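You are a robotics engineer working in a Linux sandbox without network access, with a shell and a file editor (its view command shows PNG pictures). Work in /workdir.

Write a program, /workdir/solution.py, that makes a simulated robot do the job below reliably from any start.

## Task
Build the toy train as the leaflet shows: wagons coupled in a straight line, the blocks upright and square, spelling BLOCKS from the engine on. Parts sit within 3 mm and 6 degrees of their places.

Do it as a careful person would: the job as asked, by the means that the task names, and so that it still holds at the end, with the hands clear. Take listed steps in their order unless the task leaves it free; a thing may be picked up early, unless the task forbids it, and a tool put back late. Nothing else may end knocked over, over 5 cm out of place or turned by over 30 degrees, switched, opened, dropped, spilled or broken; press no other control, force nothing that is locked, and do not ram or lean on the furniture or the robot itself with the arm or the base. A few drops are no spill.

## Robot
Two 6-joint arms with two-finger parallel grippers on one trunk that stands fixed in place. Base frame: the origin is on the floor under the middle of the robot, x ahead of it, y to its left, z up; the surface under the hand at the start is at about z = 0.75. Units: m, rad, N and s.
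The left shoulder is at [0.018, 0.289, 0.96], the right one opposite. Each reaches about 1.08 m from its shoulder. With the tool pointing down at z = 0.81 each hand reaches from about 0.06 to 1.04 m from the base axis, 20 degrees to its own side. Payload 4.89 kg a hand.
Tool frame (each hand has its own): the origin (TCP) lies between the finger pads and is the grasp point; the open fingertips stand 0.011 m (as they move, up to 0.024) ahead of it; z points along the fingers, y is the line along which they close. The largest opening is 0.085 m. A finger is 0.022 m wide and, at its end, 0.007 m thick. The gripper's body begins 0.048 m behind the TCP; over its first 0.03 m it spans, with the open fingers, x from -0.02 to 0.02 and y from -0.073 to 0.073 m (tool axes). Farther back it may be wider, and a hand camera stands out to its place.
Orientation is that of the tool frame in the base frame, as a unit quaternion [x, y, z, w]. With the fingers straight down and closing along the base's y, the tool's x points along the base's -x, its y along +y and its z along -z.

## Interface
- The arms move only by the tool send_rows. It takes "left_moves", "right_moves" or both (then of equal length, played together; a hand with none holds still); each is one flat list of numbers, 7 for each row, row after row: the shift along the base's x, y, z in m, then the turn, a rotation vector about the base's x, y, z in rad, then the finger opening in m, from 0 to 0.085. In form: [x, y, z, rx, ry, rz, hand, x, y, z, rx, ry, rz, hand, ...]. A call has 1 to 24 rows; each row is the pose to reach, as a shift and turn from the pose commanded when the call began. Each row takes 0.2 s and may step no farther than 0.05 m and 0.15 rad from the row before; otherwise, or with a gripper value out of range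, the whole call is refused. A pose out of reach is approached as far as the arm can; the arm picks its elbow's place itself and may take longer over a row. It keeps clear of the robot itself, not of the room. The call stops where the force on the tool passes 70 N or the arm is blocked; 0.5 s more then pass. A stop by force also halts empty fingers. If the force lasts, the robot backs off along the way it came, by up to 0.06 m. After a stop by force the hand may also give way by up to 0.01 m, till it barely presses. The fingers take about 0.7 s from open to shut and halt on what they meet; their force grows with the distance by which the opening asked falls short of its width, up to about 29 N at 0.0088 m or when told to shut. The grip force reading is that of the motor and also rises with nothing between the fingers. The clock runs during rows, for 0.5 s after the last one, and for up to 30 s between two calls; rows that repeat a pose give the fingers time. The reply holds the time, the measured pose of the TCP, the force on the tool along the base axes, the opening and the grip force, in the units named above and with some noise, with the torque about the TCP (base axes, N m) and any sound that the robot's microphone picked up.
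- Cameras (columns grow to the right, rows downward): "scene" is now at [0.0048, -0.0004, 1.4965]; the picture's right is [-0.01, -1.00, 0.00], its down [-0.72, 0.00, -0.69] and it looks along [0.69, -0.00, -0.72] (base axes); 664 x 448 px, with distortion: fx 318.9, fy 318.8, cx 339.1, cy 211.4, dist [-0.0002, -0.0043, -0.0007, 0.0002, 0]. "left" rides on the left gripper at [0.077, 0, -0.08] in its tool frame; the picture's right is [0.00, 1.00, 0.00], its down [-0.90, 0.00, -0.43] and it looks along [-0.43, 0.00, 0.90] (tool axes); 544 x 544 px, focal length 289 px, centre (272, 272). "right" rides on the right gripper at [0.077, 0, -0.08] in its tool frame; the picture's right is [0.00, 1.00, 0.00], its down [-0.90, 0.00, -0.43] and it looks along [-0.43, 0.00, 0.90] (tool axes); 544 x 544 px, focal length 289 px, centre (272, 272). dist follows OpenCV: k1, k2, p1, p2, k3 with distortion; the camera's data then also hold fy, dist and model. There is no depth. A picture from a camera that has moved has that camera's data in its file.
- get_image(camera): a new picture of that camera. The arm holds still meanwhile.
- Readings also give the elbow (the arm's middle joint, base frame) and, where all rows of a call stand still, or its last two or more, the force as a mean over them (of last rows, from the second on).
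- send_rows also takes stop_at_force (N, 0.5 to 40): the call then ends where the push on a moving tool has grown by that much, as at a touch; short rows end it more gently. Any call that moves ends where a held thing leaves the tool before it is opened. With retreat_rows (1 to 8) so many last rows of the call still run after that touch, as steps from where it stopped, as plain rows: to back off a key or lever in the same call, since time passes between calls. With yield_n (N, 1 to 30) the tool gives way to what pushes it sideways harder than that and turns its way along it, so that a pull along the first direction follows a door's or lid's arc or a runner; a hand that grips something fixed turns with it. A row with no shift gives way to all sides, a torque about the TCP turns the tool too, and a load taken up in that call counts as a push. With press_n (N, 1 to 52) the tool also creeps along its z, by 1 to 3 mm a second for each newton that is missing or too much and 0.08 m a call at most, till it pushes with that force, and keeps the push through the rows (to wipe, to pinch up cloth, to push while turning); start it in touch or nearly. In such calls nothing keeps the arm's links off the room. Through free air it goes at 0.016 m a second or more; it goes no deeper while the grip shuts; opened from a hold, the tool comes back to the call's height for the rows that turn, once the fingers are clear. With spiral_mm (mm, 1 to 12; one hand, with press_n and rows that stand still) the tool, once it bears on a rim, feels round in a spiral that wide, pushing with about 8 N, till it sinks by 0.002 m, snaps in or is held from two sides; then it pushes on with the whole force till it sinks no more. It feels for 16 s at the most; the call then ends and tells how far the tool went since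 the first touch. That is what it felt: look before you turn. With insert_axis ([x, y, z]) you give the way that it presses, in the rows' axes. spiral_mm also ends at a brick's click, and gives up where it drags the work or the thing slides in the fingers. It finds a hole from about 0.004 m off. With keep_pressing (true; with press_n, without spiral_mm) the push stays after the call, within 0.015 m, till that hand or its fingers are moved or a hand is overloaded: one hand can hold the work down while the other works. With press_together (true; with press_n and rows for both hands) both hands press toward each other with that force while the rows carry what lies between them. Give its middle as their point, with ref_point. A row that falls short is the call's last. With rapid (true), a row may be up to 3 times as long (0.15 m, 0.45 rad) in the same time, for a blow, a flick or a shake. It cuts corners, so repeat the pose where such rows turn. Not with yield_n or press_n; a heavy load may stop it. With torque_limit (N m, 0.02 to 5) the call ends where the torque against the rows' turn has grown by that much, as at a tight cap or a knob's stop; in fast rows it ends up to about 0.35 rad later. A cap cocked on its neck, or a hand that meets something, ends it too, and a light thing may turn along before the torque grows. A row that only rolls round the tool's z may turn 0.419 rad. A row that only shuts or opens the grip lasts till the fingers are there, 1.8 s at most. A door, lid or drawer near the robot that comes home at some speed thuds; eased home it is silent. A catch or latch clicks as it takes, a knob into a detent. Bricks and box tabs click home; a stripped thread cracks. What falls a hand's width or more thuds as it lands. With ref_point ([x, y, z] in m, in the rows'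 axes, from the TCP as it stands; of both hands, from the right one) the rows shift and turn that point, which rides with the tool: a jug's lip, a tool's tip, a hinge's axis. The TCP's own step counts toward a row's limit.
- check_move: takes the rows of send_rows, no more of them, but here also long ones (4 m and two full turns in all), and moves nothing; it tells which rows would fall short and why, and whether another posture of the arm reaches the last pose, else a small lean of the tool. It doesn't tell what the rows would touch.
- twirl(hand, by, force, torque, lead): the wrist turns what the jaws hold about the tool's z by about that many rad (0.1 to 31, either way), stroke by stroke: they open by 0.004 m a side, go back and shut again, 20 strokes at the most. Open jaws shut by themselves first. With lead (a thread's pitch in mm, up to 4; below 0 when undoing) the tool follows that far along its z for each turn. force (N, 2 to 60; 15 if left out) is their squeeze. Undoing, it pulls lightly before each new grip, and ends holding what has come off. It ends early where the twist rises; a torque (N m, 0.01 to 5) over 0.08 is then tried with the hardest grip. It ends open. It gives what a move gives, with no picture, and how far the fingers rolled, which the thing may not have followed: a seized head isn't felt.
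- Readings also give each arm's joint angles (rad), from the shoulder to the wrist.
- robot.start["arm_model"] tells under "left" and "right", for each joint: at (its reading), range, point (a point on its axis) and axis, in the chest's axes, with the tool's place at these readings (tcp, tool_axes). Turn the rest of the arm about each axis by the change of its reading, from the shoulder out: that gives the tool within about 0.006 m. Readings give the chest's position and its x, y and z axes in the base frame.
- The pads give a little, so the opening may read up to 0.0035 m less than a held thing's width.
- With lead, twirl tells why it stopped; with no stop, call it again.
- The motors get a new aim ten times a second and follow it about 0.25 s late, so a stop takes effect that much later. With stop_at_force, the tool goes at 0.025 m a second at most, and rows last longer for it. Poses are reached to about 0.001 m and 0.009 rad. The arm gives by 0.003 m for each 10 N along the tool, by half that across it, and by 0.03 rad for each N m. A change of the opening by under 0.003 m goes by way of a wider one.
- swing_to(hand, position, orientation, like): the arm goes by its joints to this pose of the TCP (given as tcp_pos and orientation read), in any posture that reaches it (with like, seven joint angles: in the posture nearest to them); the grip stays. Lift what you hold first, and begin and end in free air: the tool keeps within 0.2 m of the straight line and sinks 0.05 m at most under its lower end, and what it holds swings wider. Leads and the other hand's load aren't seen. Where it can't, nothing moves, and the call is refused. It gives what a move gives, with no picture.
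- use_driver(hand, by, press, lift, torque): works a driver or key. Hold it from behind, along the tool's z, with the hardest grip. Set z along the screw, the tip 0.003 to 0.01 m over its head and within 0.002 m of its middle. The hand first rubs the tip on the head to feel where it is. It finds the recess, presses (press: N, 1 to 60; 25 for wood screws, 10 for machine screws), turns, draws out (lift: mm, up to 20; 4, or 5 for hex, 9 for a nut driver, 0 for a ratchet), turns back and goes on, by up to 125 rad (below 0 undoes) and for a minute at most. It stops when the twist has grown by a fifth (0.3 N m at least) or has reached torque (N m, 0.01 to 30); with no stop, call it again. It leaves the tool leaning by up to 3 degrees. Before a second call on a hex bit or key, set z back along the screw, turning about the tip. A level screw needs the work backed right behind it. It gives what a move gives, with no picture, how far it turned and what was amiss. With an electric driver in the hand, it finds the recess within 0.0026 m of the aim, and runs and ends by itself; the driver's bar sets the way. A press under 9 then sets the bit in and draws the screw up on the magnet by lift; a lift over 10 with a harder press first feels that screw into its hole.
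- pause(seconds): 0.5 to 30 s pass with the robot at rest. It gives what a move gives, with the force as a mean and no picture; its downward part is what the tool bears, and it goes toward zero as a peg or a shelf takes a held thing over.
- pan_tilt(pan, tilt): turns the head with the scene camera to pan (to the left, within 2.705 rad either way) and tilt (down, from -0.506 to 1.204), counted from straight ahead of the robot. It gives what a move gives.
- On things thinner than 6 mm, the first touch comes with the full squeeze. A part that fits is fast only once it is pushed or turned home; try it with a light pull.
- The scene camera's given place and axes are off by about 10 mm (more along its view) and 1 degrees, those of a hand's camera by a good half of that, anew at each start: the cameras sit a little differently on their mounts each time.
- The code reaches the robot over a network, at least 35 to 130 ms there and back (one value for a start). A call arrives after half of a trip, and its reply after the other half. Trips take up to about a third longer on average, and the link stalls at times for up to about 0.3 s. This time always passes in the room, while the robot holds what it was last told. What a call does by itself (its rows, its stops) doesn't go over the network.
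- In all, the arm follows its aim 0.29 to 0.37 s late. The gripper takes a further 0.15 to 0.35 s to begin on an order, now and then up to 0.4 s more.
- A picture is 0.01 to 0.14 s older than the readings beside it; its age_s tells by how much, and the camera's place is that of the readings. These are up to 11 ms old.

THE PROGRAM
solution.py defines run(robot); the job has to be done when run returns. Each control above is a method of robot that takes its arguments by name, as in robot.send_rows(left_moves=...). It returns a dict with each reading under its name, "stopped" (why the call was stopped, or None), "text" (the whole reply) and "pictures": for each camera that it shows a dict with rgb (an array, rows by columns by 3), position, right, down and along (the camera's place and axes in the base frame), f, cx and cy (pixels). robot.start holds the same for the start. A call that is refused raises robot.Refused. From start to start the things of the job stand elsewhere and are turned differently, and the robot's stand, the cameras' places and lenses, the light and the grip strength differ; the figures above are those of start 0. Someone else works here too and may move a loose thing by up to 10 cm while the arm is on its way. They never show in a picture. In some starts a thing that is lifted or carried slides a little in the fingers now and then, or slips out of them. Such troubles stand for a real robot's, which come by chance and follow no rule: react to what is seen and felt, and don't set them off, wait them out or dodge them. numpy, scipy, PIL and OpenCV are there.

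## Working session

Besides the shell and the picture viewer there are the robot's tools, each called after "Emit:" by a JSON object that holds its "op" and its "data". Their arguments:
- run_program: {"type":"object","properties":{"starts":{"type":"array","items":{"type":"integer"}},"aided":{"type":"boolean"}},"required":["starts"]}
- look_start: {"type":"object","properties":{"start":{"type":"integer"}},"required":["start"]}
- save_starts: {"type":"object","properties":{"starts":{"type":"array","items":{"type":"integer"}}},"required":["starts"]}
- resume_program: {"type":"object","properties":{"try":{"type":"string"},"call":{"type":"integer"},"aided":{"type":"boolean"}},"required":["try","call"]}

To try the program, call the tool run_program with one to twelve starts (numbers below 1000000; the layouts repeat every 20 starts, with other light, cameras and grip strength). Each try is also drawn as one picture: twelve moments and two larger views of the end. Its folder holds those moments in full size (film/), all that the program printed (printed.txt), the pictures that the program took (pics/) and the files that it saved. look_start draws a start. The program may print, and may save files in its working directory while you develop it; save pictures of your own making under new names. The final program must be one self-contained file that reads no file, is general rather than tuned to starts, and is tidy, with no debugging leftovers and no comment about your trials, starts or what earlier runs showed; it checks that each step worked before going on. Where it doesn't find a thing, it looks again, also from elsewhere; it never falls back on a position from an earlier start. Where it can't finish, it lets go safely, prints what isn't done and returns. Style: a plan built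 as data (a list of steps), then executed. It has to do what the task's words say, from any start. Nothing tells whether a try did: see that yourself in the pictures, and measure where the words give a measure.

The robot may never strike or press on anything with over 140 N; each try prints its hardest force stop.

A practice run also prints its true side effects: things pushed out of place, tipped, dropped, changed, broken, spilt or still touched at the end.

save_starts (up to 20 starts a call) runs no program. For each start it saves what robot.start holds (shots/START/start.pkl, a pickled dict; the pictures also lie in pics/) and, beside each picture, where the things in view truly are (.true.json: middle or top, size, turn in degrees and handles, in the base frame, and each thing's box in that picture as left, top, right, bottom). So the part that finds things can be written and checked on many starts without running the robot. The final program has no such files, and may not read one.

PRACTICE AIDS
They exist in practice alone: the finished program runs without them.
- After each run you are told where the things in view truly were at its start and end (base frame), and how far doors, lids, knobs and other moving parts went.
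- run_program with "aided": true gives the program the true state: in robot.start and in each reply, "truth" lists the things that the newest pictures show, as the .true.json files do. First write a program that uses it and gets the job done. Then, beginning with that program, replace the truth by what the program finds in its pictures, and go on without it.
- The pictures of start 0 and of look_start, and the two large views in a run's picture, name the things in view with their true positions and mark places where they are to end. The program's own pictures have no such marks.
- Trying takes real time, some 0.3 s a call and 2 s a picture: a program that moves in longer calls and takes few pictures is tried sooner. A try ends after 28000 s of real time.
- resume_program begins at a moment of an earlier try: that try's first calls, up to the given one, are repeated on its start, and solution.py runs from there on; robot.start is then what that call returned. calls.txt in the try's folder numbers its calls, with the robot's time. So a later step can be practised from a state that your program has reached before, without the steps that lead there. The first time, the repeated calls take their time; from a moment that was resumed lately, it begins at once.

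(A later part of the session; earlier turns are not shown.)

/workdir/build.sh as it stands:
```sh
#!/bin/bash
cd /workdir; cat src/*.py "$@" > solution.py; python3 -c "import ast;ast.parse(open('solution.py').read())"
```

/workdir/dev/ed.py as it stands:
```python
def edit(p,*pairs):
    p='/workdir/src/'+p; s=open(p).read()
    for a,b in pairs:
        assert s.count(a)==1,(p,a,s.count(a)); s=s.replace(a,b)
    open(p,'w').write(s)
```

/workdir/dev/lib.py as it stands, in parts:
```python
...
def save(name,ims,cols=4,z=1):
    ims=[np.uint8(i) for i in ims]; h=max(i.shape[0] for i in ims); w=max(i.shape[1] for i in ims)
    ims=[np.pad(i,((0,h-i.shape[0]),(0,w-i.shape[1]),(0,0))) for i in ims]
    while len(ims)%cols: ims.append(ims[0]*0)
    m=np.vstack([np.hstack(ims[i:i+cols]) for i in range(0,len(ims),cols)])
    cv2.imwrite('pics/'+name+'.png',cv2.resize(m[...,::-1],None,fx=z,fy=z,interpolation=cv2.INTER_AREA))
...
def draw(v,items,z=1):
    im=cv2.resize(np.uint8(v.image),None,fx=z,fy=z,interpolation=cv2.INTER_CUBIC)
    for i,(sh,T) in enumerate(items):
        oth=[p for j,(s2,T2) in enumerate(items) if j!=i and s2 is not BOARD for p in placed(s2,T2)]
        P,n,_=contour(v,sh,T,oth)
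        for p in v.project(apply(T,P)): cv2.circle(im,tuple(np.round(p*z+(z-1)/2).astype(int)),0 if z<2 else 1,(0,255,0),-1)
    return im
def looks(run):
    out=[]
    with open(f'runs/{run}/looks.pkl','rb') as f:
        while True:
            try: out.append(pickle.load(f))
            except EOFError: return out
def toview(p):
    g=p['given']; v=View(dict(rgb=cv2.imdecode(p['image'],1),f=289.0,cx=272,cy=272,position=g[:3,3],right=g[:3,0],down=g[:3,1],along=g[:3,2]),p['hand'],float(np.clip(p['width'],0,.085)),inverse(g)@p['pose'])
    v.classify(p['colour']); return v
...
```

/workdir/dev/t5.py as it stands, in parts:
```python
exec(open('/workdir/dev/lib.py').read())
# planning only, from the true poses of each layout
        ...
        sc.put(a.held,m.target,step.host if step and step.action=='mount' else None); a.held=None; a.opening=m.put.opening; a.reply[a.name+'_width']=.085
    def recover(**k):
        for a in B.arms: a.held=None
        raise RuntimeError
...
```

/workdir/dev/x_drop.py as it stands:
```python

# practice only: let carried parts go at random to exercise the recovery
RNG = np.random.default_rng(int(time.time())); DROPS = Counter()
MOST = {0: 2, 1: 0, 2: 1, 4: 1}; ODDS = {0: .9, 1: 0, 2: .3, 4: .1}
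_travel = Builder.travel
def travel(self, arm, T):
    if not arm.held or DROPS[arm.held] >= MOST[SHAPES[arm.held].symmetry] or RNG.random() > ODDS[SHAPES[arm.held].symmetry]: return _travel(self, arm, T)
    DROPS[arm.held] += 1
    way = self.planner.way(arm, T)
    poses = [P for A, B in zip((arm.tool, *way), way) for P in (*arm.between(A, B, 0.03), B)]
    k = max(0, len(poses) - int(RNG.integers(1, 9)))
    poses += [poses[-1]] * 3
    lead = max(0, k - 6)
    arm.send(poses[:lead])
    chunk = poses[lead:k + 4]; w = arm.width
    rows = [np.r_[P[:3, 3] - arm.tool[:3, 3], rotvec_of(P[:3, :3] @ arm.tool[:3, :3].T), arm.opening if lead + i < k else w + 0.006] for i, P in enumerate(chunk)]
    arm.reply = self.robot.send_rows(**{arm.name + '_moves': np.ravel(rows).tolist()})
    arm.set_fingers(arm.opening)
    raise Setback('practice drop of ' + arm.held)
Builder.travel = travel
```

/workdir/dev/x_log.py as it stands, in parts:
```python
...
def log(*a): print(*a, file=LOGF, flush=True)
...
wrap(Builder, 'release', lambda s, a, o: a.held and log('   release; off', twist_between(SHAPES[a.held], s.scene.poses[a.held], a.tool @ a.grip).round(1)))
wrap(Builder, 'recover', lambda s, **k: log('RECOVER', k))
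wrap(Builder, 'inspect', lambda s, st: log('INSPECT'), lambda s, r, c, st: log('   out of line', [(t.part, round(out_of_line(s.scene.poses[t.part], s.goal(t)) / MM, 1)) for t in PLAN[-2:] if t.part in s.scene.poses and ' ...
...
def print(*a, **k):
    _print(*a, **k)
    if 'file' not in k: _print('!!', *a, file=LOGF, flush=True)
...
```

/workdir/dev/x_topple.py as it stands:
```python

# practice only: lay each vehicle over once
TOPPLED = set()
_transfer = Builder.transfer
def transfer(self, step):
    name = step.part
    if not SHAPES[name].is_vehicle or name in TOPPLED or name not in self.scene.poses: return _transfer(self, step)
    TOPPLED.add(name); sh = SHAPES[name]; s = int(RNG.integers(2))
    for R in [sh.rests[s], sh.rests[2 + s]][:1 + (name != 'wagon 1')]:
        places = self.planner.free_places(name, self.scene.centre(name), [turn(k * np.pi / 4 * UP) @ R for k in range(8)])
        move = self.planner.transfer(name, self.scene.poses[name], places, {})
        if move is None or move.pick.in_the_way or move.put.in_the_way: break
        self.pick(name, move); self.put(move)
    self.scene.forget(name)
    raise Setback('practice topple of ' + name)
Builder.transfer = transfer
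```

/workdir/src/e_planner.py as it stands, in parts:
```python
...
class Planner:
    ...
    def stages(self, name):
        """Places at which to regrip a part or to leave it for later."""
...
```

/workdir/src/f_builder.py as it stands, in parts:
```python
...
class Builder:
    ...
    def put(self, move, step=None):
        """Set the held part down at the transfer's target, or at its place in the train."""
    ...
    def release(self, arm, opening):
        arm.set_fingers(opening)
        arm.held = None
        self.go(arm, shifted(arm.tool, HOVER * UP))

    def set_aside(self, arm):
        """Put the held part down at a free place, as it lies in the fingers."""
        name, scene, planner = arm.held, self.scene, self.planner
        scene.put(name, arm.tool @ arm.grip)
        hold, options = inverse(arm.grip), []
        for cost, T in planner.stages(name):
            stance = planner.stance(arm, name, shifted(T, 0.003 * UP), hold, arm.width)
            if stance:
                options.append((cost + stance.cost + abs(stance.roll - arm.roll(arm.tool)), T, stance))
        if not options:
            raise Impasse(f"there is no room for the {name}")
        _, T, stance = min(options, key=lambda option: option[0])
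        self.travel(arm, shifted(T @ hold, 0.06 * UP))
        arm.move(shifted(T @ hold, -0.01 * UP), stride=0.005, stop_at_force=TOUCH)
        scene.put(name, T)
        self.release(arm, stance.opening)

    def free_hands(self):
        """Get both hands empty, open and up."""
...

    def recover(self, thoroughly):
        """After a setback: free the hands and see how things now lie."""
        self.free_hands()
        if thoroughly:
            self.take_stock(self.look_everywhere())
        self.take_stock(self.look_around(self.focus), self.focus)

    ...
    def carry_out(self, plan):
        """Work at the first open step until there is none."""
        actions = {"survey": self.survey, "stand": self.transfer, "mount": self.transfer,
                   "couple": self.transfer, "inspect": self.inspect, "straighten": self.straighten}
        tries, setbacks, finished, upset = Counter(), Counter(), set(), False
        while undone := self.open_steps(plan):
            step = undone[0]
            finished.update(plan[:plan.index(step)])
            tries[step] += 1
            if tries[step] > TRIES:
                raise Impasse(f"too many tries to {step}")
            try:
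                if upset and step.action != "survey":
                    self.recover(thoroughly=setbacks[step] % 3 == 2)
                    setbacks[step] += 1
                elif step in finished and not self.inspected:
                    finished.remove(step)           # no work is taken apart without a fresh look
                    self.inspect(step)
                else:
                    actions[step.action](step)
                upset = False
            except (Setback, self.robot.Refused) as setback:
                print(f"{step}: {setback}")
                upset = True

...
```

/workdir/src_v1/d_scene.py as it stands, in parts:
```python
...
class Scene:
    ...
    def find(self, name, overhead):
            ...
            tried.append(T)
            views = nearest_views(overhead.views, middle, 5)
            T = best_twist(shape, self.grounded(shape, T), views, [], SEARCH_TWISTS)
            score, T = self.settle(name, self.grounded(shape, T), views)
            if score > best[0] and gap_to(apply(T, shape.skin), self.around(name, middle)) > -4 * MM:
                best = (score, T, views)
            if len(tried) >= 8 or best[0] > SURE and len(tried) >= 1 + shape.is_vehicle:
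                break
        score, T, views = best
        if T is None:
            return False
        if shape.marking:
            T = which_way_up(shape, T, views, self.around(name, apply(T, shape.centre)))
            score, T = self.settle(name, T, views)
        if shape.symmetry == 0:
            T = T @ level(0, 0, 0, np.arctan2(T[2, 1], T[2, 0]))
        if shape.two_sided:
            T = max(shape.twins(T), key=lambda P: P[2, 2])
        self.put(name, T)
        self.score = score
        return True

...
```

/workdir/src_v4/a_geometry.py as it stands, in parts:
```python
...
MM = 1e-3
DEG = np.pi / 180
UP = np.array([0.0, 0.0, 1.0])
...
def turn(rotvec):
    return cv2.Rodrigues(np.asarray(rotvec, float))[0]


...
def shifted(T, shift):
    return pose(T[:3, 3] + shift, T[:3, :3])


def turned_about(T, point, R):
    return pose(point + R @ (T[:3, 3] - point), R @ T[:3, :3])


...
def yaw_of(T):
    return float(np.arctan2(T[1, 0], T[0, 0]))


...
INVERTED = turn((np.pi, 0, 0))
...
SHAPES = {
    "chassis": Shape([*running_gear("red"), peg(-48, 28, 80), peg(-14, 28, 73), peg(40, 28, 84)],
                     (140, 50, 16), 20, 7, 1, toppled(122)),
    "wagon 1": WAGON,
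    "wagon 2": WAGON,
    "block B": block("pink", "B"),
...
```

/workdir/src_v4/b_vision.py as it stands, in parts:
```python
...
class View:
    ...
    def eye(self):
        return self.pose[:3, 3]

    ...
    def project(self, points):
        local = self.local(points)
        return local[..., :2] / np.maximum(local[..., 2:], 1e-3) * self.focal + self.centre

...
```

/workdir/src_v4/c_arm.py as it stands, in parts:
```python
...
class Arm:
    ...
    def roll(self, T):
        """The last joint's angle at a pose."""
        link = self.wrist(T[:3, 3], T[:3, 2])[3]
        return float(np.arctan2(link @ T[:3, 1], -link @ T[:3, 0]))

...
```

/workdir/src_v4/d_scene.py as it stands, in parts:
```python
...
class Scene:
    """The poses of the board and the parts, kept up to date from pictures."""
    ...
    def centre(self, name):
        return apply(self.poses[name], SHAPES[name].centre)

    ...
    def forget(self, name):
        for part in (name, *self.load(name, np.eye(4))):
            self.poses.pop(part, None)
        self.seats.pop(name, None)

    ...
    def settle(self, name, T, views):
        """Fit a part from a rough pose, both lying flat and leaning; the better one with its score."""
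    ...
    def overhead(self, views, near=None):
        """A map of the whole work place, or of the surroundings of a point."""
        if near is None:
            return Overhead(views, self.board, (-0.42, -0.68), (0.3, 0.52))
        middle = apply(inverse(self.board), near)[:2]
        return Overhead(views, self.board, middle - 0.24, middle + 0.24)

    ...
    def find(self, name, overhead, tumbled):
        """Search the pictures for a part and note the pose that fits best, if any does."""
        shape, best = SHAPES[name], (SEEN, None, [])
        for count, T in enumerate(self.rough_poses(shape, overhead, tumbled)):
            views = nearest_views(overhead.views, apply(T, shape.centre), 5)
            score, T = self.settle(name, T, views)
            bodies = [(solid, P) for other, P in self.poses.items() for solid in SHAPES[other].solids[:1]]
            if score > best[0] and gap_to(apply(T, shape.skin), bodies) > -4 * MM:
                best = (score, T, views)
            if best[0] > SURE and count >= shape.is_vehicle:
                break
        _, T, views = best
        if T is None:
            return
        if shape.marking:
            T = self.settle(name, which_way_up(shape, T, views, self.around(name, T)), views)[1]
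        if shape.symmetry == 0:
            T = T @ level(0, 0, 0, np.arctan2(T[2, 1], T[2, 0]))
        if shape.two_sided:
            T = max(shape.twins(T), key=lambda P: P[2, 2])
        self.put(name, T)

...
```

View /workdir/pics/m.png

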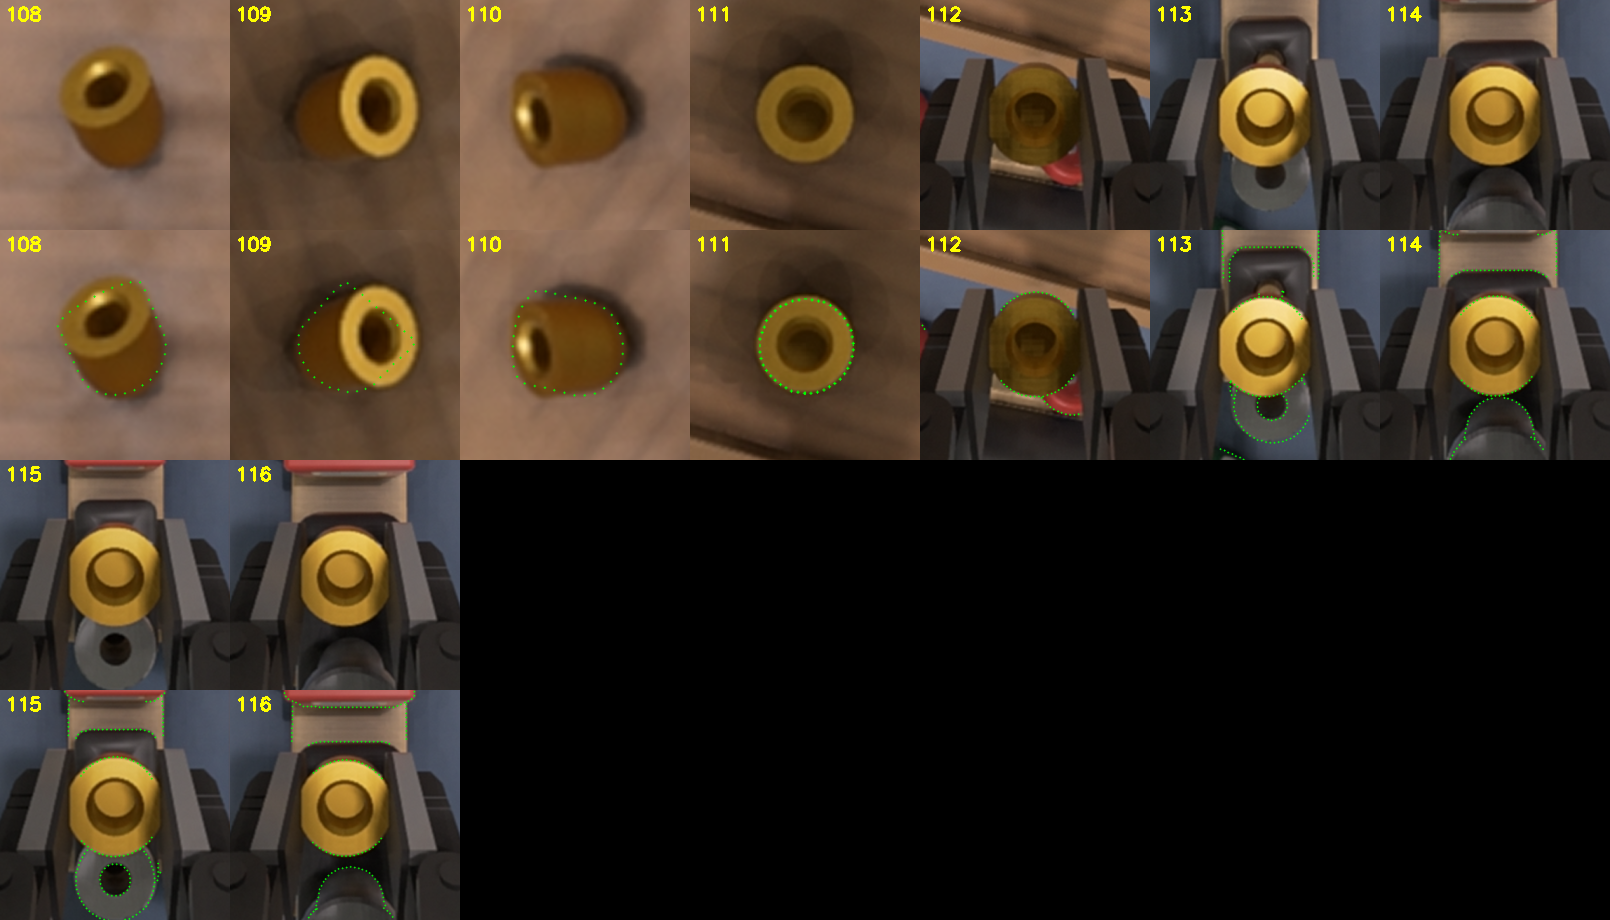

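```bash
cd /workdir && export OMP_NUM_THREADS=1 OPENBLAS_NUM_THREADS=1 && python3 - <<'EOF'
exec(open('/workdir/dev/ed.py').read())
edit('d_scene.py',
('''        _, T, views = best
        if T is None:
            return
''','''        score, T, views = best
        if T is None:
            return
        if shape.symmetry < 2:          # turned end for end, these have nearly the same outline
            half_turn = turn(np.pi * UP) if shape.is_vehicle else INVERTED
            again, other = self.settle(name, T @ turned_about(np.eye(4), shape.centre, half_turn), views)
            T = other if again > score else T
'''))
edit('f_builder.py',
('''        """Put the held part down at a free place, as it lies in the fingers."""''',
 '''        """Put the held part down at a free place, as it lies in the fingers, to be found anew."""'''),
('''        for cost, T in planner.stages(name):
            stance = planner.stance(arm, name, shifted(T, 0.003 * UP), hold, arm.width)
            if stance:
                options.append((cost + stance.cost + abs(stance.roll - arm.roll(arm.tool)), T, stance))
''','''        for (cost, T), spare in itertools.product(planner.stages(name), (0.003, 0.015)):
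            stance = planner.stance(arm, name, shifted(T, spare * UP), hold, arm.width)
            if stance:
                cost += stance.cost + abs(stance.roll - arm.roll(arm.tool)) + spare / MM
                options.append((cost, T, stance))
'''),
('''        scene.put(name, T)
        self.release(arm, stance.opening)
''','''        self.release(arm, stance.opening)
        scene.forget(name)
'''),
('''    def recover(self, thoroughly):
        """After a setback: free the hands and see how things now lie."""
        self.free_hands()
        if thoroughly:
''','''    def recover(self, step, thoroughly):
        """After a setback: free the hands and see how things now lie."""
        self.free_hands()
        if thoroughly:
            if step.part not in self.planner.fixed:
                self.scene.forget(step.part)
'''),
('''self.recover(thoroughly=''','''self.recover(step, thoroughly='''))
edit('../dev/x_log.py',("lambda s, **k: log('RECOVER', k)","lambda s, st, **k: log('RECOVER', k)"))
edit('../dev/t5.py',("def recover(**k)","def recover(*a,**k)"))
EOF
cat > dev/t28.py <<'EOF'
exec(open('/workdir/dev/lib.py').read())
np.set_printoptions(suppress=True,linewidth=200,precision=3)
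_s=Scene.settle; S=[]
def st(*a):
    r=_s(*a); S.append(round(r[0],2)); return r
Scene.settle=st
ims=[]
for run,name,idx in (('022_start220','dome',(108,109,110)),('022_start241','wagon 2',(116,117,118)),('022_start251','chassis',(20,21,22))):
    L=looks(run); p=L[idx[-1]]
    sc=Scene(p['board']); sc.poses=dict(p['poses']); sc.seats=dict(p['seats']); sc.case=p['case']; sc.forget(name)
    views=[toview(L[i]) for i in idx]; t=time.time(); S.clear(); sc.find(name,sc.overhead(views,p['focus']),True)
    T=sc.poses[name]; print(run,S,time.time()-t,sc.centre(name),T[2,:3],yaw_of(T)/DEG)
    for v in views:
        u=v.project(sc.centre(name)).round().astype(int); r=40 if name=='dome' else 130
        im=np.pad(draw(v,[(SHAPES[name],T)],2),((2*r,2*r),(2*r,2*r),(0,0)))[2*u[1]:2*u[1]+4*r,2*u[0]:2*u[0]+4*r]; ims.append(cv2.resize(im,(400,400)))
save('m',ims,3)
EOF
python3 dev/t28.py
```

```text
022_start220 [np.float64(0.77), np.float64(0.82)] 2.930000066757202 [0.547 0.185 0.761] [ 0.559  0.    -0.829] 25.480589742491837
022_start241 [0.35, 0.29, 0.21, 0.19, 0.16, 0.26, 0.25, 0.17, 0.29, 0.17, 0.16, 0.28, 0.17, 0.17, np.float64(0.76), np.float64(0.92)] 12.763250589370728 [ 0.73  -0.378  0.79 ] [ 0.001 -0.572 -0.82 ] 90.26212855575031
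022_start251 [0.34, 0.33, 0.16, 0.33, 0.25, 0.13, 0.13, 0.13, 0.16, 0.15, 0.14, np.float64(0.25), 0.17, 0.11, 0.75, 0.96] 12.349757671356201 [0.771 0.06  0.796] [ 0.    -0.848 -0.53 ] -45.014118589128564
```

View /workdir/pics/m.png

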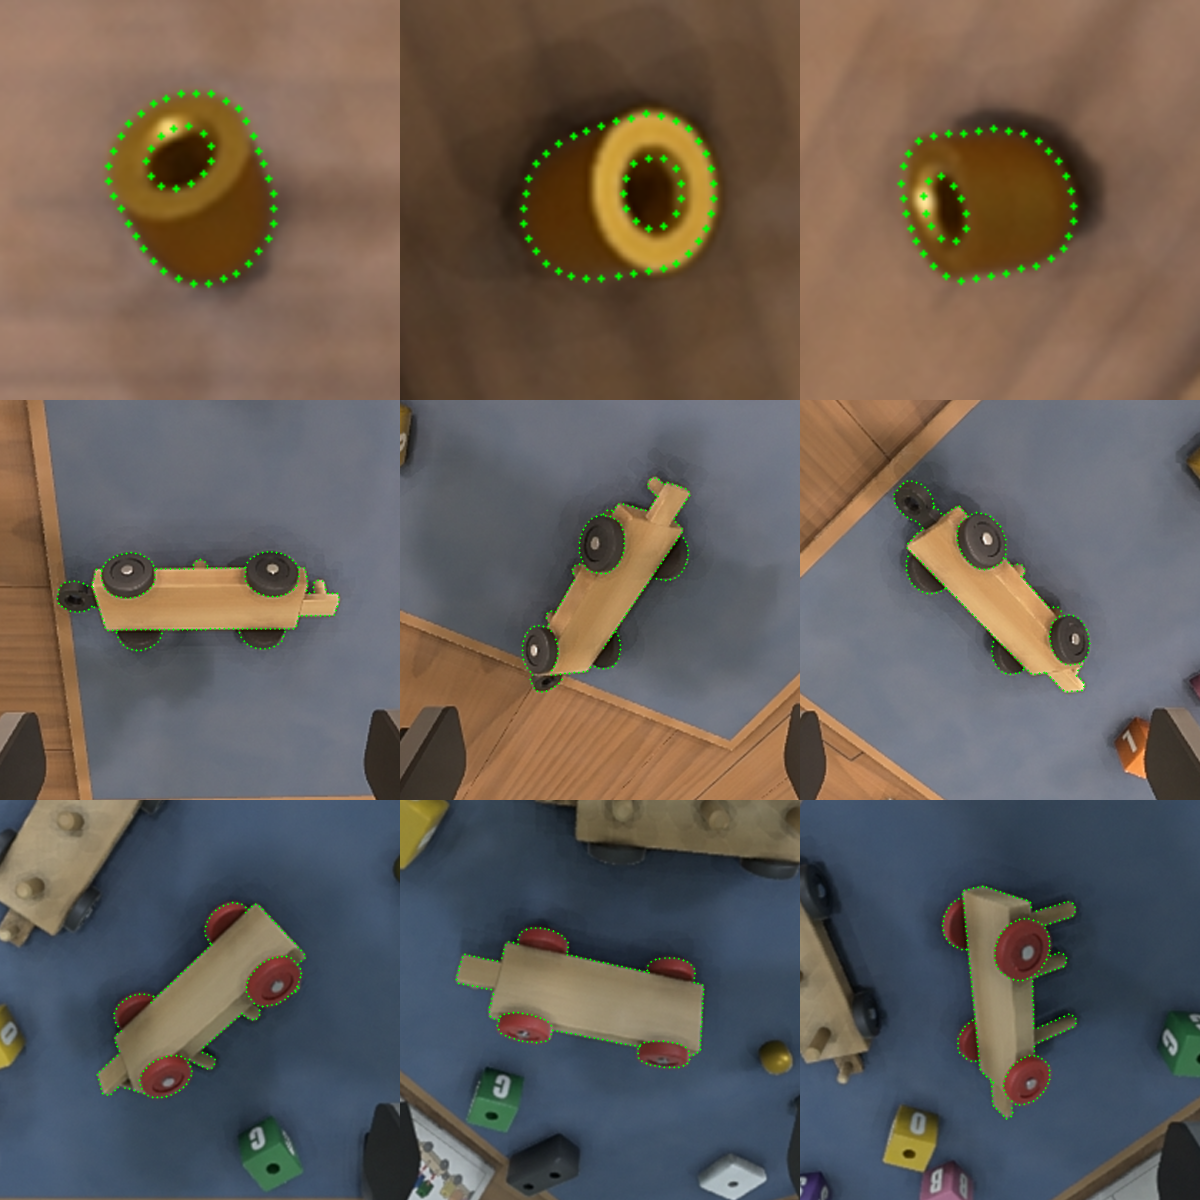

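```bash
cd /workdir && cat src/b_vision.py
```

```text
# ---------------------------------------------------------------- pictures

# Colours relative to the board's, as (log R/G, log B/G, log brightness):
# share of the picture, mean, then the covariance's Cholesky factor row by row.
COLOURS = [
    ("board", 0.6, (0.005, -0.020, -0.34), (0.029, -0.003, 0.028, -0.039, 0.024, 0.149)),
    ("board", 5.4, (0.000, 0.001, -0.05), (0.021, -0.003, 0.025, -0.002, 0.009, 0.118)),
    ("table", 0.8, (0.343, -0.419, -0.05), (0.022, -0.008, 0.034, 0.028, 0.037, 0.147)),
    ("table", 4.2, (0.329, -0.366, 0.14), (0.026, -0.020, 0.036, -0.029, 0.022, 0.114)),
    ("wood", 0.8, (0.311, -0.467, -0.11), (0.033, -0.037, 0.047, -0.048, 0.007, 0.183)),
    ("wood", 2.2, (0.280, -0.437, 0.29), (0.036, -0.018, 0.034, -0.043, 0.020, 0.120)),
    ("neutral", 1.0, (0.127, -0.172, 0.54), (0.022, -0.006, 0.030, -0.011, 0.022, 0.189)),
    ("neutral", 2.0, (0.113, -0.140, -0.47), (0.037, -0.032, 0.039, 0.064, -0.103, 0.362)),
    ("red", 1.0, (0.869, -0.234, -0.23), (0.090, -0.018, 0.049, -0.074, -0.074, 0.248)),
    ("pink", 1.0, (0.498, -0.004, 0.23), (0.058, 0.003, 0.039, -0.025, -0.073, 0.239)),
    ("orange", 1.0, (0.554, -0.671, -0.09), (0.058, -0.067, 0.080, -0.138, -0.115, 0.222)),
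    ("orange", 0.4, (0.440, -0.560, 0.19), (0.035, -0.020, 0.040, -0.020, 0.020, 0.080)),
    ("yellow", 0.4, (0.220, -0.810, 0.27), (0.030, -0.020, 0.060, -0.010, 0.030, 0.080)),
    ("yellow", 1.0, (0.265, -0.920, 0.12), (0.043, -0.088, 0.103, -0.122, 0.018, 0.179)),
    ("yellow", 1.0, (0.324, -1.004, -0.28), (0.036, -0.074, 0.098, 0.067, -0.022, 0.292)),
    ("green", 1.0, (-0.326, -0.537, -0.14), (0.065, 0.032, 0.045, 0.129, -0.105, 0.202)),
    ("blue", 1.0, (-0.296, 0.185, -0.09), (0.072, -0.027, 0.033, 0.037, 0.029, 0.263)),
    ("purple", 1.0, (0.347, 0.289, 0.01), (0.035, 0.030, 0.038, 0.010, -0.037, 0.246)),
]
FEATURES = np.float32([(1, -1, 0), (0, -1, 1), (1 / 3, 1 / 3, 1 / 3)]).T
CLIPPED = 246
VIVID = ("red", "pink", "orange", "yellow", "green", "blue", "purple")
# What stands on the four sides of a part: height of its middle, width and height in mm,
# and its rows from the top as bit patterns.
MARKINGS = {
    "B": (18, 12.5, 25, "FC FE FF E7 E7 EF FE FE FF E7 E7 E7 E7 FE FE 00"),
    "L": (18, 12.5, 25, "70 70 70 70 70 70 70 70 70 70 70 70 70 7E 7E 3C"),
    "O": (18, 12.5, 25, "7E FF E7 E7 E7 E7 E7 E7 E7 E7 E7 E7 E7 E7 FF 7E"),
    "C": (18, 12.5, 25, "3C 7E 7F FF E7 E7 E6 E0 E0 E7 E7 E7 E7 7E 7E 00"),
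    "K": (18, 12.5, 25, "EF EF EE FE FE FE FC FC FC FE FE EE EE EE E7 E7"),
    "S": (18, 12.5, 25, "3C 7E FE EE EE F0 78 7C 1E 0E EF E7 EE 7E 7E 18"),
    "window": (30.6, 26.5, 19, "FF FF FF FF FF FF"),
}
SEEN = 0.45         # a fit that scores this much is taken for the part
SURE = 0.7          # with this much no better one is looked for
GONE = 0.2          # with less, even a part that was on a peg is no longer there


def log_ratios(image, reference):
    return np.float32(np.log(image + 10) - np.log(reference + 10))


def paint_evidence(image, reference):
    """For each paint, how likely each pixel shows it (0 to 255)."""
    logs, likely = log_ratios(image, reference), {}
    light, glaring = logs.mean(-1), np.nonzero(image.max(-1) > CLIPPED)
    seen, clipped = logs[glaring], image[glaring] > CLIPPED
    for paint, share, mean, factor in COLOURS:
        # A clipped channel may be as bright as this paint would have it.
        tint = np.array([mean[0], 0, mean[1]])
        logs[glaring] = np.where(clipped, (seen - tint).max(1, keepdims=True) + tint, seen)
        root = np.zeros((3, 3), np.float32)
        root[np.tril_indices(3)] = factor
        whitened = (logs @ FEATURES - np.float32(mean)) @ np.linalg.inv(root).T
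        spread = np.einsum("...i,...i", whitened, whitened)
        density = share / root.diagonal().prod() * (1 + spread / 7) ** -5
        likely[paint] = likely.get(paint, 0) + density
    total = sum(likely.values()) + 1e-20
    neutral = likely.pop("neutral")
    likely["white"] = neutral * np.clip((light + 0.4) / 0.3, 0, 1)
    likely["black"] = neutral * np.clip((0.3 - light) / 0.4, 0, 1)
    likely["grey"] = neutral * np.clip(np.minimum(light + 1.4, 0.9 - light) / 0.4, 0, 1)
    return {paint: (255 * value / total).astype(np.uint8) for paint, value in likely.items()}


def sample(image, uv):
    """Image values at pixel places of any array shape."""
    flat = np.clip(uv.reshape(-1, 2), -9, 9999).astype(np.float32)
    count = len(flat)
    flat = np.pad(flat, ((0, 1024 - count % 1024), (0, 0))).reshape(-1, 1024, 2)
    values = cv2.remap(image, flat, None, cv2.INTER_LINEAR, borderMode=cv2.BORDER_REPLICATE)
    return values.reshape(-1, *image.shape[2:])[:count].reshape(uv.shape[:-1] + image.shape[2:])


class View:
    """One picture with its camera; for a hand's camera also the hand that shows in it."""

    def __init__(self, picture, hand=None, opening=MAX_OPENING, mount=np.eye(4)):
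        self.hand = hand
        self.image = picture["rgb"].astype(np.float32)
        self.focal = picture["f"]
        self.centre = np.array([picture["cx"], picture["cy"]]) - 0.5
        u, _, v = np.linalg.svd(np.c_[picture["right"], picture["down"], picture["along"]])
        self.given = pose(picture["position"], u @ v)
        self.pose = self.given @ mount
        self.tool = self.given @ inverse(CAMERA)
        self.fingers = gripper(round(opening / MM))[0] if hand else []
        self.paints, self.clear = {}, None
        self.mask_hand()

    @property
    def eye(self):
        return self.pose[:3, 3]

    def local(self, points):
        return (points - self.eye) @ self.pose[:3, :3]

    def project(self, points):
        local = self.local(points)
        return local[..., :2] / np.maximum(local[..., 2:], 1e-3) * self.focal + self.centre

    def rays(self, uv):
        return np.c_[(uv - self.centre) / self.focal, np.ones(len(uv))] @ self.pose[:3, :3].T

    def mask_hand(self, cargo=()):
        """Mark the pixels that the hand, and the solids that it holds, leave free."""
        self.clear = np.zeros(self.image.shape[:2], np.uint8)
        self.clear[4:-4, 4:-4] = 1
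        for solid, T in [(finger, self.tool) for finger in self.fingers] + list(cargo):
            points = apply(T, solid.vertices)
            points = points[self.local(points)[:, 2] > 0.005]
            if len(points) > 2:
                hull = cv2.convexHull(self.project(points).round().astype(np.int32))
                cv2.fillConvexPoly(self.clear, hull, 0)
                cv2.polylines(self.clear, [hull], True, 0, 5)

    def board_colour(self, board, known=None):
        """The colour of the well-lit board in this picture; the known one if too little shows."""
        points = apply(board, grid(np.linspace(-0.17, 0.17, 60), np.linspace(-0.41, 0.41, 140), [0]))
        uv = self.project(points)
        pixels = sample(self.image, uv[sample(self.clear, uv) > 0])
        if len(pixels) >= 80:
            logs = log_ratios(pixels, np.median(pixels, axis=0) if known is None else known)
            pixels = pixels[np.ptp(logs, axis=1) < 0.12]
        if len(pixels) < 80:
            return known
        return np.median(pixels[pixels.sum(1) >= np.median(pixels.sum(1))], axis=0)

    def classify(self, reference):
        self.paints = paint_evidence(cv2.GaussianBlur(self.image, (0, 0), 0.7), reference)

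    def evidence(self, paint, uv):
        return sample(self.paints[paint], uv) / 255


# ---------------------------------------------------------------- fitting shapes to pictures

def placed(shape, T):
    return [(solid, T) for solid in shape.solids]


def cast(origin, directions, solids):
    """For each ray, the index of the first solid that it meets (or -1) and how far that is."""
    depth, first = np.full(len(directions), np.inf), np.full(len(directions), -1)
    units = unit(directions)
    for index, (solid, T) in enumerate(solids):
        offset = apply(T, solid.centre) - origin
        near = np.flatnonzero(offset @ offset - (units @ offset) ** 2 < solid.radius ** 2)
        if len(near) == 0:
            continue
        normals = solid.planes[:, :3] @ T[:3, :3].T
        slope = directions[near] @ normals.T + 1e-12
        t = -(normals @ (origin - T[:3, 3]) + solid.planes[:, 3]) / slope
        enter, leave = np.where(slope < 0, t, 0).max(1), np.where(slope > 0, t, np.inf).min(1)
        hit = (enter < leave) & (enter < depth[near])
        depth[near[hit]], first[near[hit]] = enter[hit], index
    return first, depth


def silhouette(view, solid, T, spacing):
    """Points of a solid (own frame) along its outline in the picture, with outward normals."""
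    world = apply(T, solid.vertices)
    depth = view.local(world)[:, 2]
    if depth.min() < 0.02:
        return np.zeros((0, 3)), np.zeros((0, 2))
    uv = view.project(world)
    hull = cv2.convexHull(uv.astype(np.float32), returnPoints=False)[:, 0]
    a, b = hull, np.roll(hull, -1)
    sides = uv[b] - uv[a]
    lengths = np.linalg.norm(sides, axis=1) + 1e-9
    ends = np.cumsum(lengths)
    count = int(np.clip(ends[-1] / spacing, 10, 200))
    along = (np.arange(count) + 0.5) * ends[-1] / count
    k = np.searchsorted(ends, along)
    t = 1 - (ends[k] - along) / lengths[k]
    t = (t * depth[a[k]] / (t * depth[a[k]] + (1 - t) * depth[b[k]]))[:, None]
    points = solid.vertices[a[k]] * (1 - t) + solid.vertices[b[k]] * t
    return points, np.c_[sides[k, 1], -sides[k, 0]] / lengths[k, None]


def board_outline(view, T):
    """Like silhouette, for the edge of the board's blue field, which may pass behind the camera."""
    corners = np.array([(1, 1, 0), (-1, 1, 0), (-1, -1, 0), (1, -1, 0)]) * BOARD.vertices.max(0)
    sides = np.roll(corners, -1, axis=0) - corners
    points = np.vstack([c + np.linspace(0.02, 0.98, 70)[:, None] * s for c, s in zip(corners, sides)])
    ahead = points + np.repeat(unit(sides), 70, axis=0) * MM
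    step = unit(view.project(apply(T, ahead)) - view.project(apply(T, points)))
    front = view.local(apply(T, points))[:, 2] > 0.05
    return points[front], np.c_[-step[:, 1], step[:, 0]][front]


def contour(view, shape, T, others):
    """The edges of a part that should show: points (own frame), picture normals and paints."""
    if shape is BOARD:
        pieces = [board_outline(view, T)]
    else:
        pieces = [silhouette(view, solid, T, 3) for solid in shape.solids]
    owner = np.concatenate([np.full(len(p), i) for i, (p, _) in enumerate(pieces)])
    points, normals = (np.vstack(x) for x in zip(*pieces))
    world = apply(T, points)
    uv = view.project(world)
    solids = placed(shape, T) + others
    paints = np.array([solid.paint for solid, _ in solids] + [""])
    inner, _ = cast(view.eye, view.rays(uv - 1.5 * normals), solids)
    outer, depth = cast(view.eye, view.rays(uv + 2.5 * normals), solids)
    behind = depth > view.local(world)[:, 2] - MM
    rim = (paints[owner] == "hole") & (outer >= 0) & (outer < len(shape.solids))
    keep = (inner == owner) & (paints[outer] != paints[owner]) & (behind | rim)
    keep &= (sample(view.clear, uv + normals) > 0) & (paints[owner] != "window")
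    return points[keep], normals[keep], paints[owner[keep]]


def find_edges(view, uv, normals, paints, reach):
    """How far along each normal the picture's edge lies (pixels), and how far to trust it."""
    t = np.arange(-reach - 3, reach + 3.01, 0.5)
    lines = uv[:, None] + t[:, None] * normals[:, None]
    across = np.c_[-normals[:, 1], normals[:, 0]][:, None]
    colours = sum(sample(view.image, lines + k * across) for k in (-1, 0, 1)) / 3
    inside = -np.log(colours.mean(2) + 10) * 2
    for paint in set(paints) - {"hole"}:
        inside[paints == paint] = view.evidence(paint, lines[paints == paint])
    inside = cv2.blur(inside, (5, 1))
    drop = np.clip(inside[:, :-8] - inside[:, 8:], 0, 1)[:, 1:-1]
    change = (colours[:, 2:] - colours[:, :-2])[:, 4:-4]
    strength = np.linalg.norm(change - 0.4 * change.mean(2, keepdims=True), axis=2)
    t = t[5:-5]
    merit = np.sqrt(strength) * (0.1 + drop) * np.exp(-0.5 * (t / (reach + 1)) ** 2)
    peak = (strength[:, 1:-1] >= strength[:, :-2]) & (strength[:, 1:-1] >= strength[:, 2:])
    k, row = 1 + np.argmax(merit[:, 1:-1] * peak, axis=1), np.arange(len(uv))
    a, b, c = strength[row, k - 1], strength[row, k], strength[row, k + 1]
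    offset = t[k] + np.clip(0.25 * (a - c) / np.minimum(a - 2 * b + c, -1e-6), -0.5, 0.5)
    return offset, peak[row, k - 1] * np.minimum(b / 8, 1) * np.minimum(0.25 + 2 * drop[row, k], 1)


def edge_terms(view, shape, T, others, reach):
    """Edge errors and weights, with their slopes for a twist of the part and of the camera."""
    points, normals, paints = contour(view, shape, T, others)
    if len(points) < 4:
        return np.zeros(0), np.zeros(0), np.zeros((0, 6)), np.zeros((0, 6))
    world = apply(T, points)
    local = view.local(world)
    error, trust = find_edges(view, view.project(world), normals, paints, reach)
    weight = trust / (1 + (error / (0.55 * reach)) ** 2) ** 2
    slope = np.c_[normals, -(normals * local[:, :2]).sum(1) / local[:, 2]] * view.focal / local[:, 2:]
    in_base = slope @ view.pose[:3, :3].T
    of_part = np.c_[in_base * MM, np.cross(world - apply(T, shape.centre), in_base) * DEG]
    of_camera = -np.c_[slope * MM, np.cross(local, slope) * DEG]
    return error, weight, of_part, of_camera


def twisted(shape, T, twist):
    """The pose after a shift (mm) and a turn about the part's middle (degrees), in base axes."""
    T = turned_about(T, apply(T, shape.centre), turn(twist[3:] * DEG))
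    return shifted(T, twist[:3] * MM)


def twist_between(shape, A, B):
    return np.r_[(apply(B, shape.centre) - apply(A, shape.centre)) / MM,
                 rotvec_of(B[:3, :3] @ A[:3, :3].T) / DEG]


def stiffness(spreads, axes=np.eye(3)):
    """The prior of a pose from its six spreads (mm, degrees) along the given axes."""
    both = np.kron(np.eye(2), axes)
    return both @ np.diag(1 / np.square(spreads, dtype=float)) @ both.T


LOOSE = stiffness((20, 20, 10, 8, 8, 30))
STANDING = stiffness((20, 20, 0.03, 0.02, 0.02, 30))
LEANING = stiffness((10, 10, 1, 1.5, 1.5, 10))
STILL = stiffness((0.5, 0.5, 0.03, 0.02, 0.02, 0.7))


def fit(shape, T, views, others, prior, reaches=(6, 5, 3, 2, 1.5, 1.5), anchor=None):
    """Move a pose until the shape's edges lie on those of the pictures."""
    anchor = T if anchor is None else anchor
    for reach in reaches:
        normal, pull = prior.copy(), prior @ twist_between(shape, T, anchor)
        for view in views:
            error, weight, slopes, _ = edge_terms(view, shape, T, others, reach)
            normal += slopes.T @ (slopes * weight[:, None])
            pull += slopes.T @ (weight * error)
        T = twisted(shape, T, np.linalg.solve(normal, pull))
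    return T


def judge(shape, T, views, others):
    """How well a pose explains the pictures (0 to 1); None if hardly any of the part is in view."""
    on_edge, painted, spilt = [], [], 0
    solids = placed(shape, T) + others
    for view in views:
        points, normals, paints = contour(view, shape, T, others)
        if len(points) < 12:
            continue
        world = apply(T, points)
        error, trust = find_edges(view, view.project(world), normals, paints, 3)
        slack = 0.7 + 0.25 * MM * view.focal / view.local(world)[:, 2]
        on_edge += list(np.minimum(2 * trust, 1) * np.exp(-0.5 * (error / slack) ** 2))
        if shape.solids[0].paint in VIVID:
            beyond = (view.project(world) + 4 * normals)[paints != "hole"]
            unknown = cast(view.eye, view.rays(beyond), solids)[0] < 0
            spilt += np.sum(unknown & (view.evidence(shape.solids[0].paint, beyond) > 0.6))
        uv = view.project(apply(T, shape.skin))
        uv = uv[sample(view.clear, uv) > 0]
        first, _ = cast(view.eye, view.rays(uv), solids)
        for index, solid in enumerate(shape.solids):
            if solid.paint in view.paints and np.any(first == index):
                painted += list(view.evidence(solid.paint, uv[first == index]))
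    if len(on_edge) < 25 or not painted:
        return None
    return float(np.mean(on_edge) * min(1.0, np.mean(painted) / 0.65) * max(0.0, 1 - 2 * spilt / len(on_edge)))


def best_twist(shape, T, views, others, twists):
    """Of many small changes of a pose, the one whose outline best encloses the part's paint."""
    middle = apply(T, shape.centre)
    spins = Rotation.from_rotvec(twists[:, 3:] * DEG).as_matrix().transpose(0, 2, 1)
    score = -1e-4 * np.linalg.norm(twists, axis=1)
    for view in views:
        points, normals, paints = contour(view, shape, T, others)
        keep = np.flatnonzero(paints != "hole")
        keep = keep[::len(keep) // 80 + 1]
        uv = view.project((apply(T, points[keep]) - middle) @ spins + (middle + twists[:, :3] * MM)[:, None])
        for paint in set(paints[keep]):
            at, out = uv[:, paints[keep] == paint], 3 * normals[keep][paints[keep] == paint]
            score += (view.evidence(paint, at - out) - view.evidence(paint, at + out)).sum(1) / (len(keep) + 5)
    return score.max(), twisted(shape, T, twists[np.argmax(score)])


def marking_match(shape, T, views, others):
    """How well the holes and the letters or windows of a cube-like part agree with a pose."""
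    height, width, tall, rows = MARKINGS[shape.marking]
    picture = np.pad(np.float32(np.unpackbits(np.uint8(list(bytes.fromhex(rows)))[:, None], axis=1)), 1)
    half = np.array(shape.size) / 2
    a, b = grid(*[np.linspace(-0.78, 0.78, 25)] * 2).T
    at = np.c_[a * half[1] / width + 0.5, 0.5 - (half[2] * (1 + b) - height) / tall]
    sign = sample(picture, at * (np.array(picture.shape[::-1]) - 2) + 0.5)
    opening = -1.0 * (np.hypot(a, b) * half[0] < 5.4)
    faces = [(turn((0, 0, k * np.pi / 2)), np.c_[0 * a + 1, a, b], sign) for k in range(4)]
    faces += [(R, np.c_[a, b, 0 * a + 1], opening) for R in (np.eye(3), INVERTED)]
    total = weights = 1e-9
    for view, (R, points, pattern) in itertools.product(views, faces):
        world = apply(T, (points * half) @ R.T * MM + shape.centre)
        sight = view.eye - world.mean(0)
        facing = unit(world.mean(0) - apply(T, shape.centre)) @ unit(sight)
        if facing < 0.25:
            continue
        uv = view.project(world)
        shown = (sample(view.clear, uv) > 0) & (cast(view.eye, view.rays(uv), others)[1]
                                                > view.local(world)[:, 2])
        if shown.mean() > 0.7:
            value = np.log(sample(view.image, uv[shown]).min(1) + 20)
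            value, expected = value - value.mean(), pattern[shown] - pattern[shown].mean()
            weight = facing / (sight @ sight)
            total += weight * unit(value) @ unit(expected)
            weights += weight
    return total / weights


def which_way_up(shape, T, views, others):
    """Turn a fitted cube so that its markings agree with the pictures."""
    turns = [np.eye(3), INVERTED, LYING, LYING.T, ON_END, ON_END.T]
    poses = [T @ turned_about(np.eye(4), shape.centre, R) for R in turns]
    return max(poses, key=lambda P: marking_match(shape, P, views, others) + 0.01 * P[2, 2])


# ---------------------------------------------------------------- searching

class Overhead:
    """Several pictures merged into maps from above, each sharp at one height."""
    CELL = 2.5 * MM

    def __init__(self, views, frame, low, high):
        self.views, self.frame, self.low = views, frame, np.array(low)
        axes = [np.arange(a, b, self.CELL) for a, b in zip(low, high)]
        self.size = tuple(len(a) for a in axes)
        self.cells = grid(*axes, [0.0])
        self.levels = {}

    def evidence(self, paint, height):
        if height not in self.levels:
            places = [v.project(apply(self.frame, self.cells + height * UP)) for v in self.views]
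            self.levels[height] = [(np.float32(uv), sample(v.clear, uv))
                                   for v, uv in zip(self.views, places)]
        total = count = 0
        for view, (uv, shown) in zip(self.views, self.levels[height]):
            total, count = total + shown * view.evidence(paint, uv), count + shown
        return np.float32(total / (count + 0.3)).reshape(self.size)

    def place(self, index):
        return np.r_[self.low + np.array(np.unravel_index(index, self.size)) * self.CELL, 0]


def resting(shape, R):
    """The pose of a shape that lies on the plane z = 0, turned by R, its middle over the origin."""
    middle = R @ shape.centre
    return pose((-middle[0], -middle[1], -(shape.vertices @ R[2]).min()), R)


def footprints(shape, T):
    """Correlation kernels of a resting shape seen from above, one for each of its paints."""
    cells = int(shape.radius / Overhead.CELL) + 5
    line = np.arange(-cells, cells + 1) * Overhead.CELL
    solids = [(solid, T) for solid in shape.solids if solid.paint != "hole"]
    first, _ = cast(50 * UP, grid(line, line, [-50.0]), solids)
    seen = np.array([solid.paint for solid, _ in solids] + [""])[first].reshape(len(line), -1)
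    kernels = {}
    for paint in set(seen.ravel()) - {"", "window"}:
        inside = np.float32(seen == paint)
        halo = cv2.dilate(inside, cv2.getStructuringElement(cv2.MORPH_ELLIPSE, (9, 9))) - inside
        kernels[paint] = inside / inside.sum() - 0.7 * halo / halo.sum()
    return kernels


def guesses(shape, rests, overhead, taken, floor=0.0):
    """Likely poses of a shape that rests at a height in one of some ways, the likeliest first."""
    found = []
    for R in rests:
        upright = abs(R[2, 2]) > 0.9
        span = (360 / shape.symmetry if shape.symmetry else 1) if upright else 360
        if not upright and shape.symmetry > 1:
            span = 180
        rest = resting(shape, R)
        top = min(0.75 * apply(rest, shape.vertices)[:, 2].max(), 0.026)
        height = round((floor + top) / 0.012) * 0.012
        maps = {}
        for yaw in np.arange(0, span, 10 if shape.is_vehicle else 22.5) * DEG:
            T = level(0, 0, floor, yaw) @ rest
            kernels = footprints(shape, T)
            for paint in kernels.keys() - maps.keys():
                maps[paint] = overhead.evidence(paint, height) ** 2 * ~taken
            score = np.mean([cv2.filter2D(maps[p], -1, k) for p, k in kernels.items()], axis=0)
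            score[taken] = -1
            for _ in range(2 if span > 1 else 5):
                best = int(np.argmax(score))
                found.append((score.flat[best] + 0.05 * (R[2, 2] > 0.9),
                              overhead.frame @ shifted(T, overhead.place(best))))
                cv2.circle(score, [int(i) for i in np.unravel_index(best, score.shape)[::-1]], 14, -1, -1)
    return [T for score, T in sorted(found, key=lambda item: -item[0]) if score > 0.08]


def nearest_views(views, point, count):
    """The closest pictures that show a point."""
    shown = [v for v in views if sample(v.clear, v.project(point + 0.015 * SIGNS)).mean() > 0.7]
    return sorted(shown, key=lambda v: np.linalg.norm(v.eye - point))[:count]


def locate_board(views, height):
    """A first pose of the board: a bluish field of its size with wood all round it."""
    cell = 0.006
    xs, ys = np.arange(0, 1.4, cell), np.arange(-1, 1, cell)
    points = grid(xs, ys, [height])
    blue = np.zeros(len(points))
    for view in views:
        uv = view.project(points)
        logs = np.log(sample(view.image, uv) + 10)
        blue += np.clip((logs[:, 2] - logs[:, 0] + 0.1) / 0.25, -1, 1) * sample(view.clear, uv)
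    blue = np.float32(np.clip(blue, -1, 1)).reshape(len(xs), -1)
    line, best = np.arange(-90, 91) * cell, (-1, None)
    for yaw in np.arange(-30, 31, 1.5) * DEG:
        local = np.abs(grid(line, line, [0]) @ turn((0, 0, yaw)))[:, :2] - BOARD.vertices.max(0)[:2]
        outside = local.max(1).reshape(len(line), -1)
        field, frame = outside < 0, (outside > 0) & (outside < 0.03)
        score = cv2.filter2D(blue, -1, field / field.sum() - frame / frame.sum())
        i, j = np.unravel_index(np.argmax(score), score.shape)
        if score[i, j] > best[0]:
            best = (score[i, j], level(xs[i], ys[j], height, yaw))
    return best[1] if best[0] > 0.7 else None
```

```bash
cd /workdir && ./build.sh dev/x_log.py dev/x_drop.py dev/x_topple.py && python3 -c "import ast;ast.parse(open('solution.py').read())"
```

```text
(no output)
```

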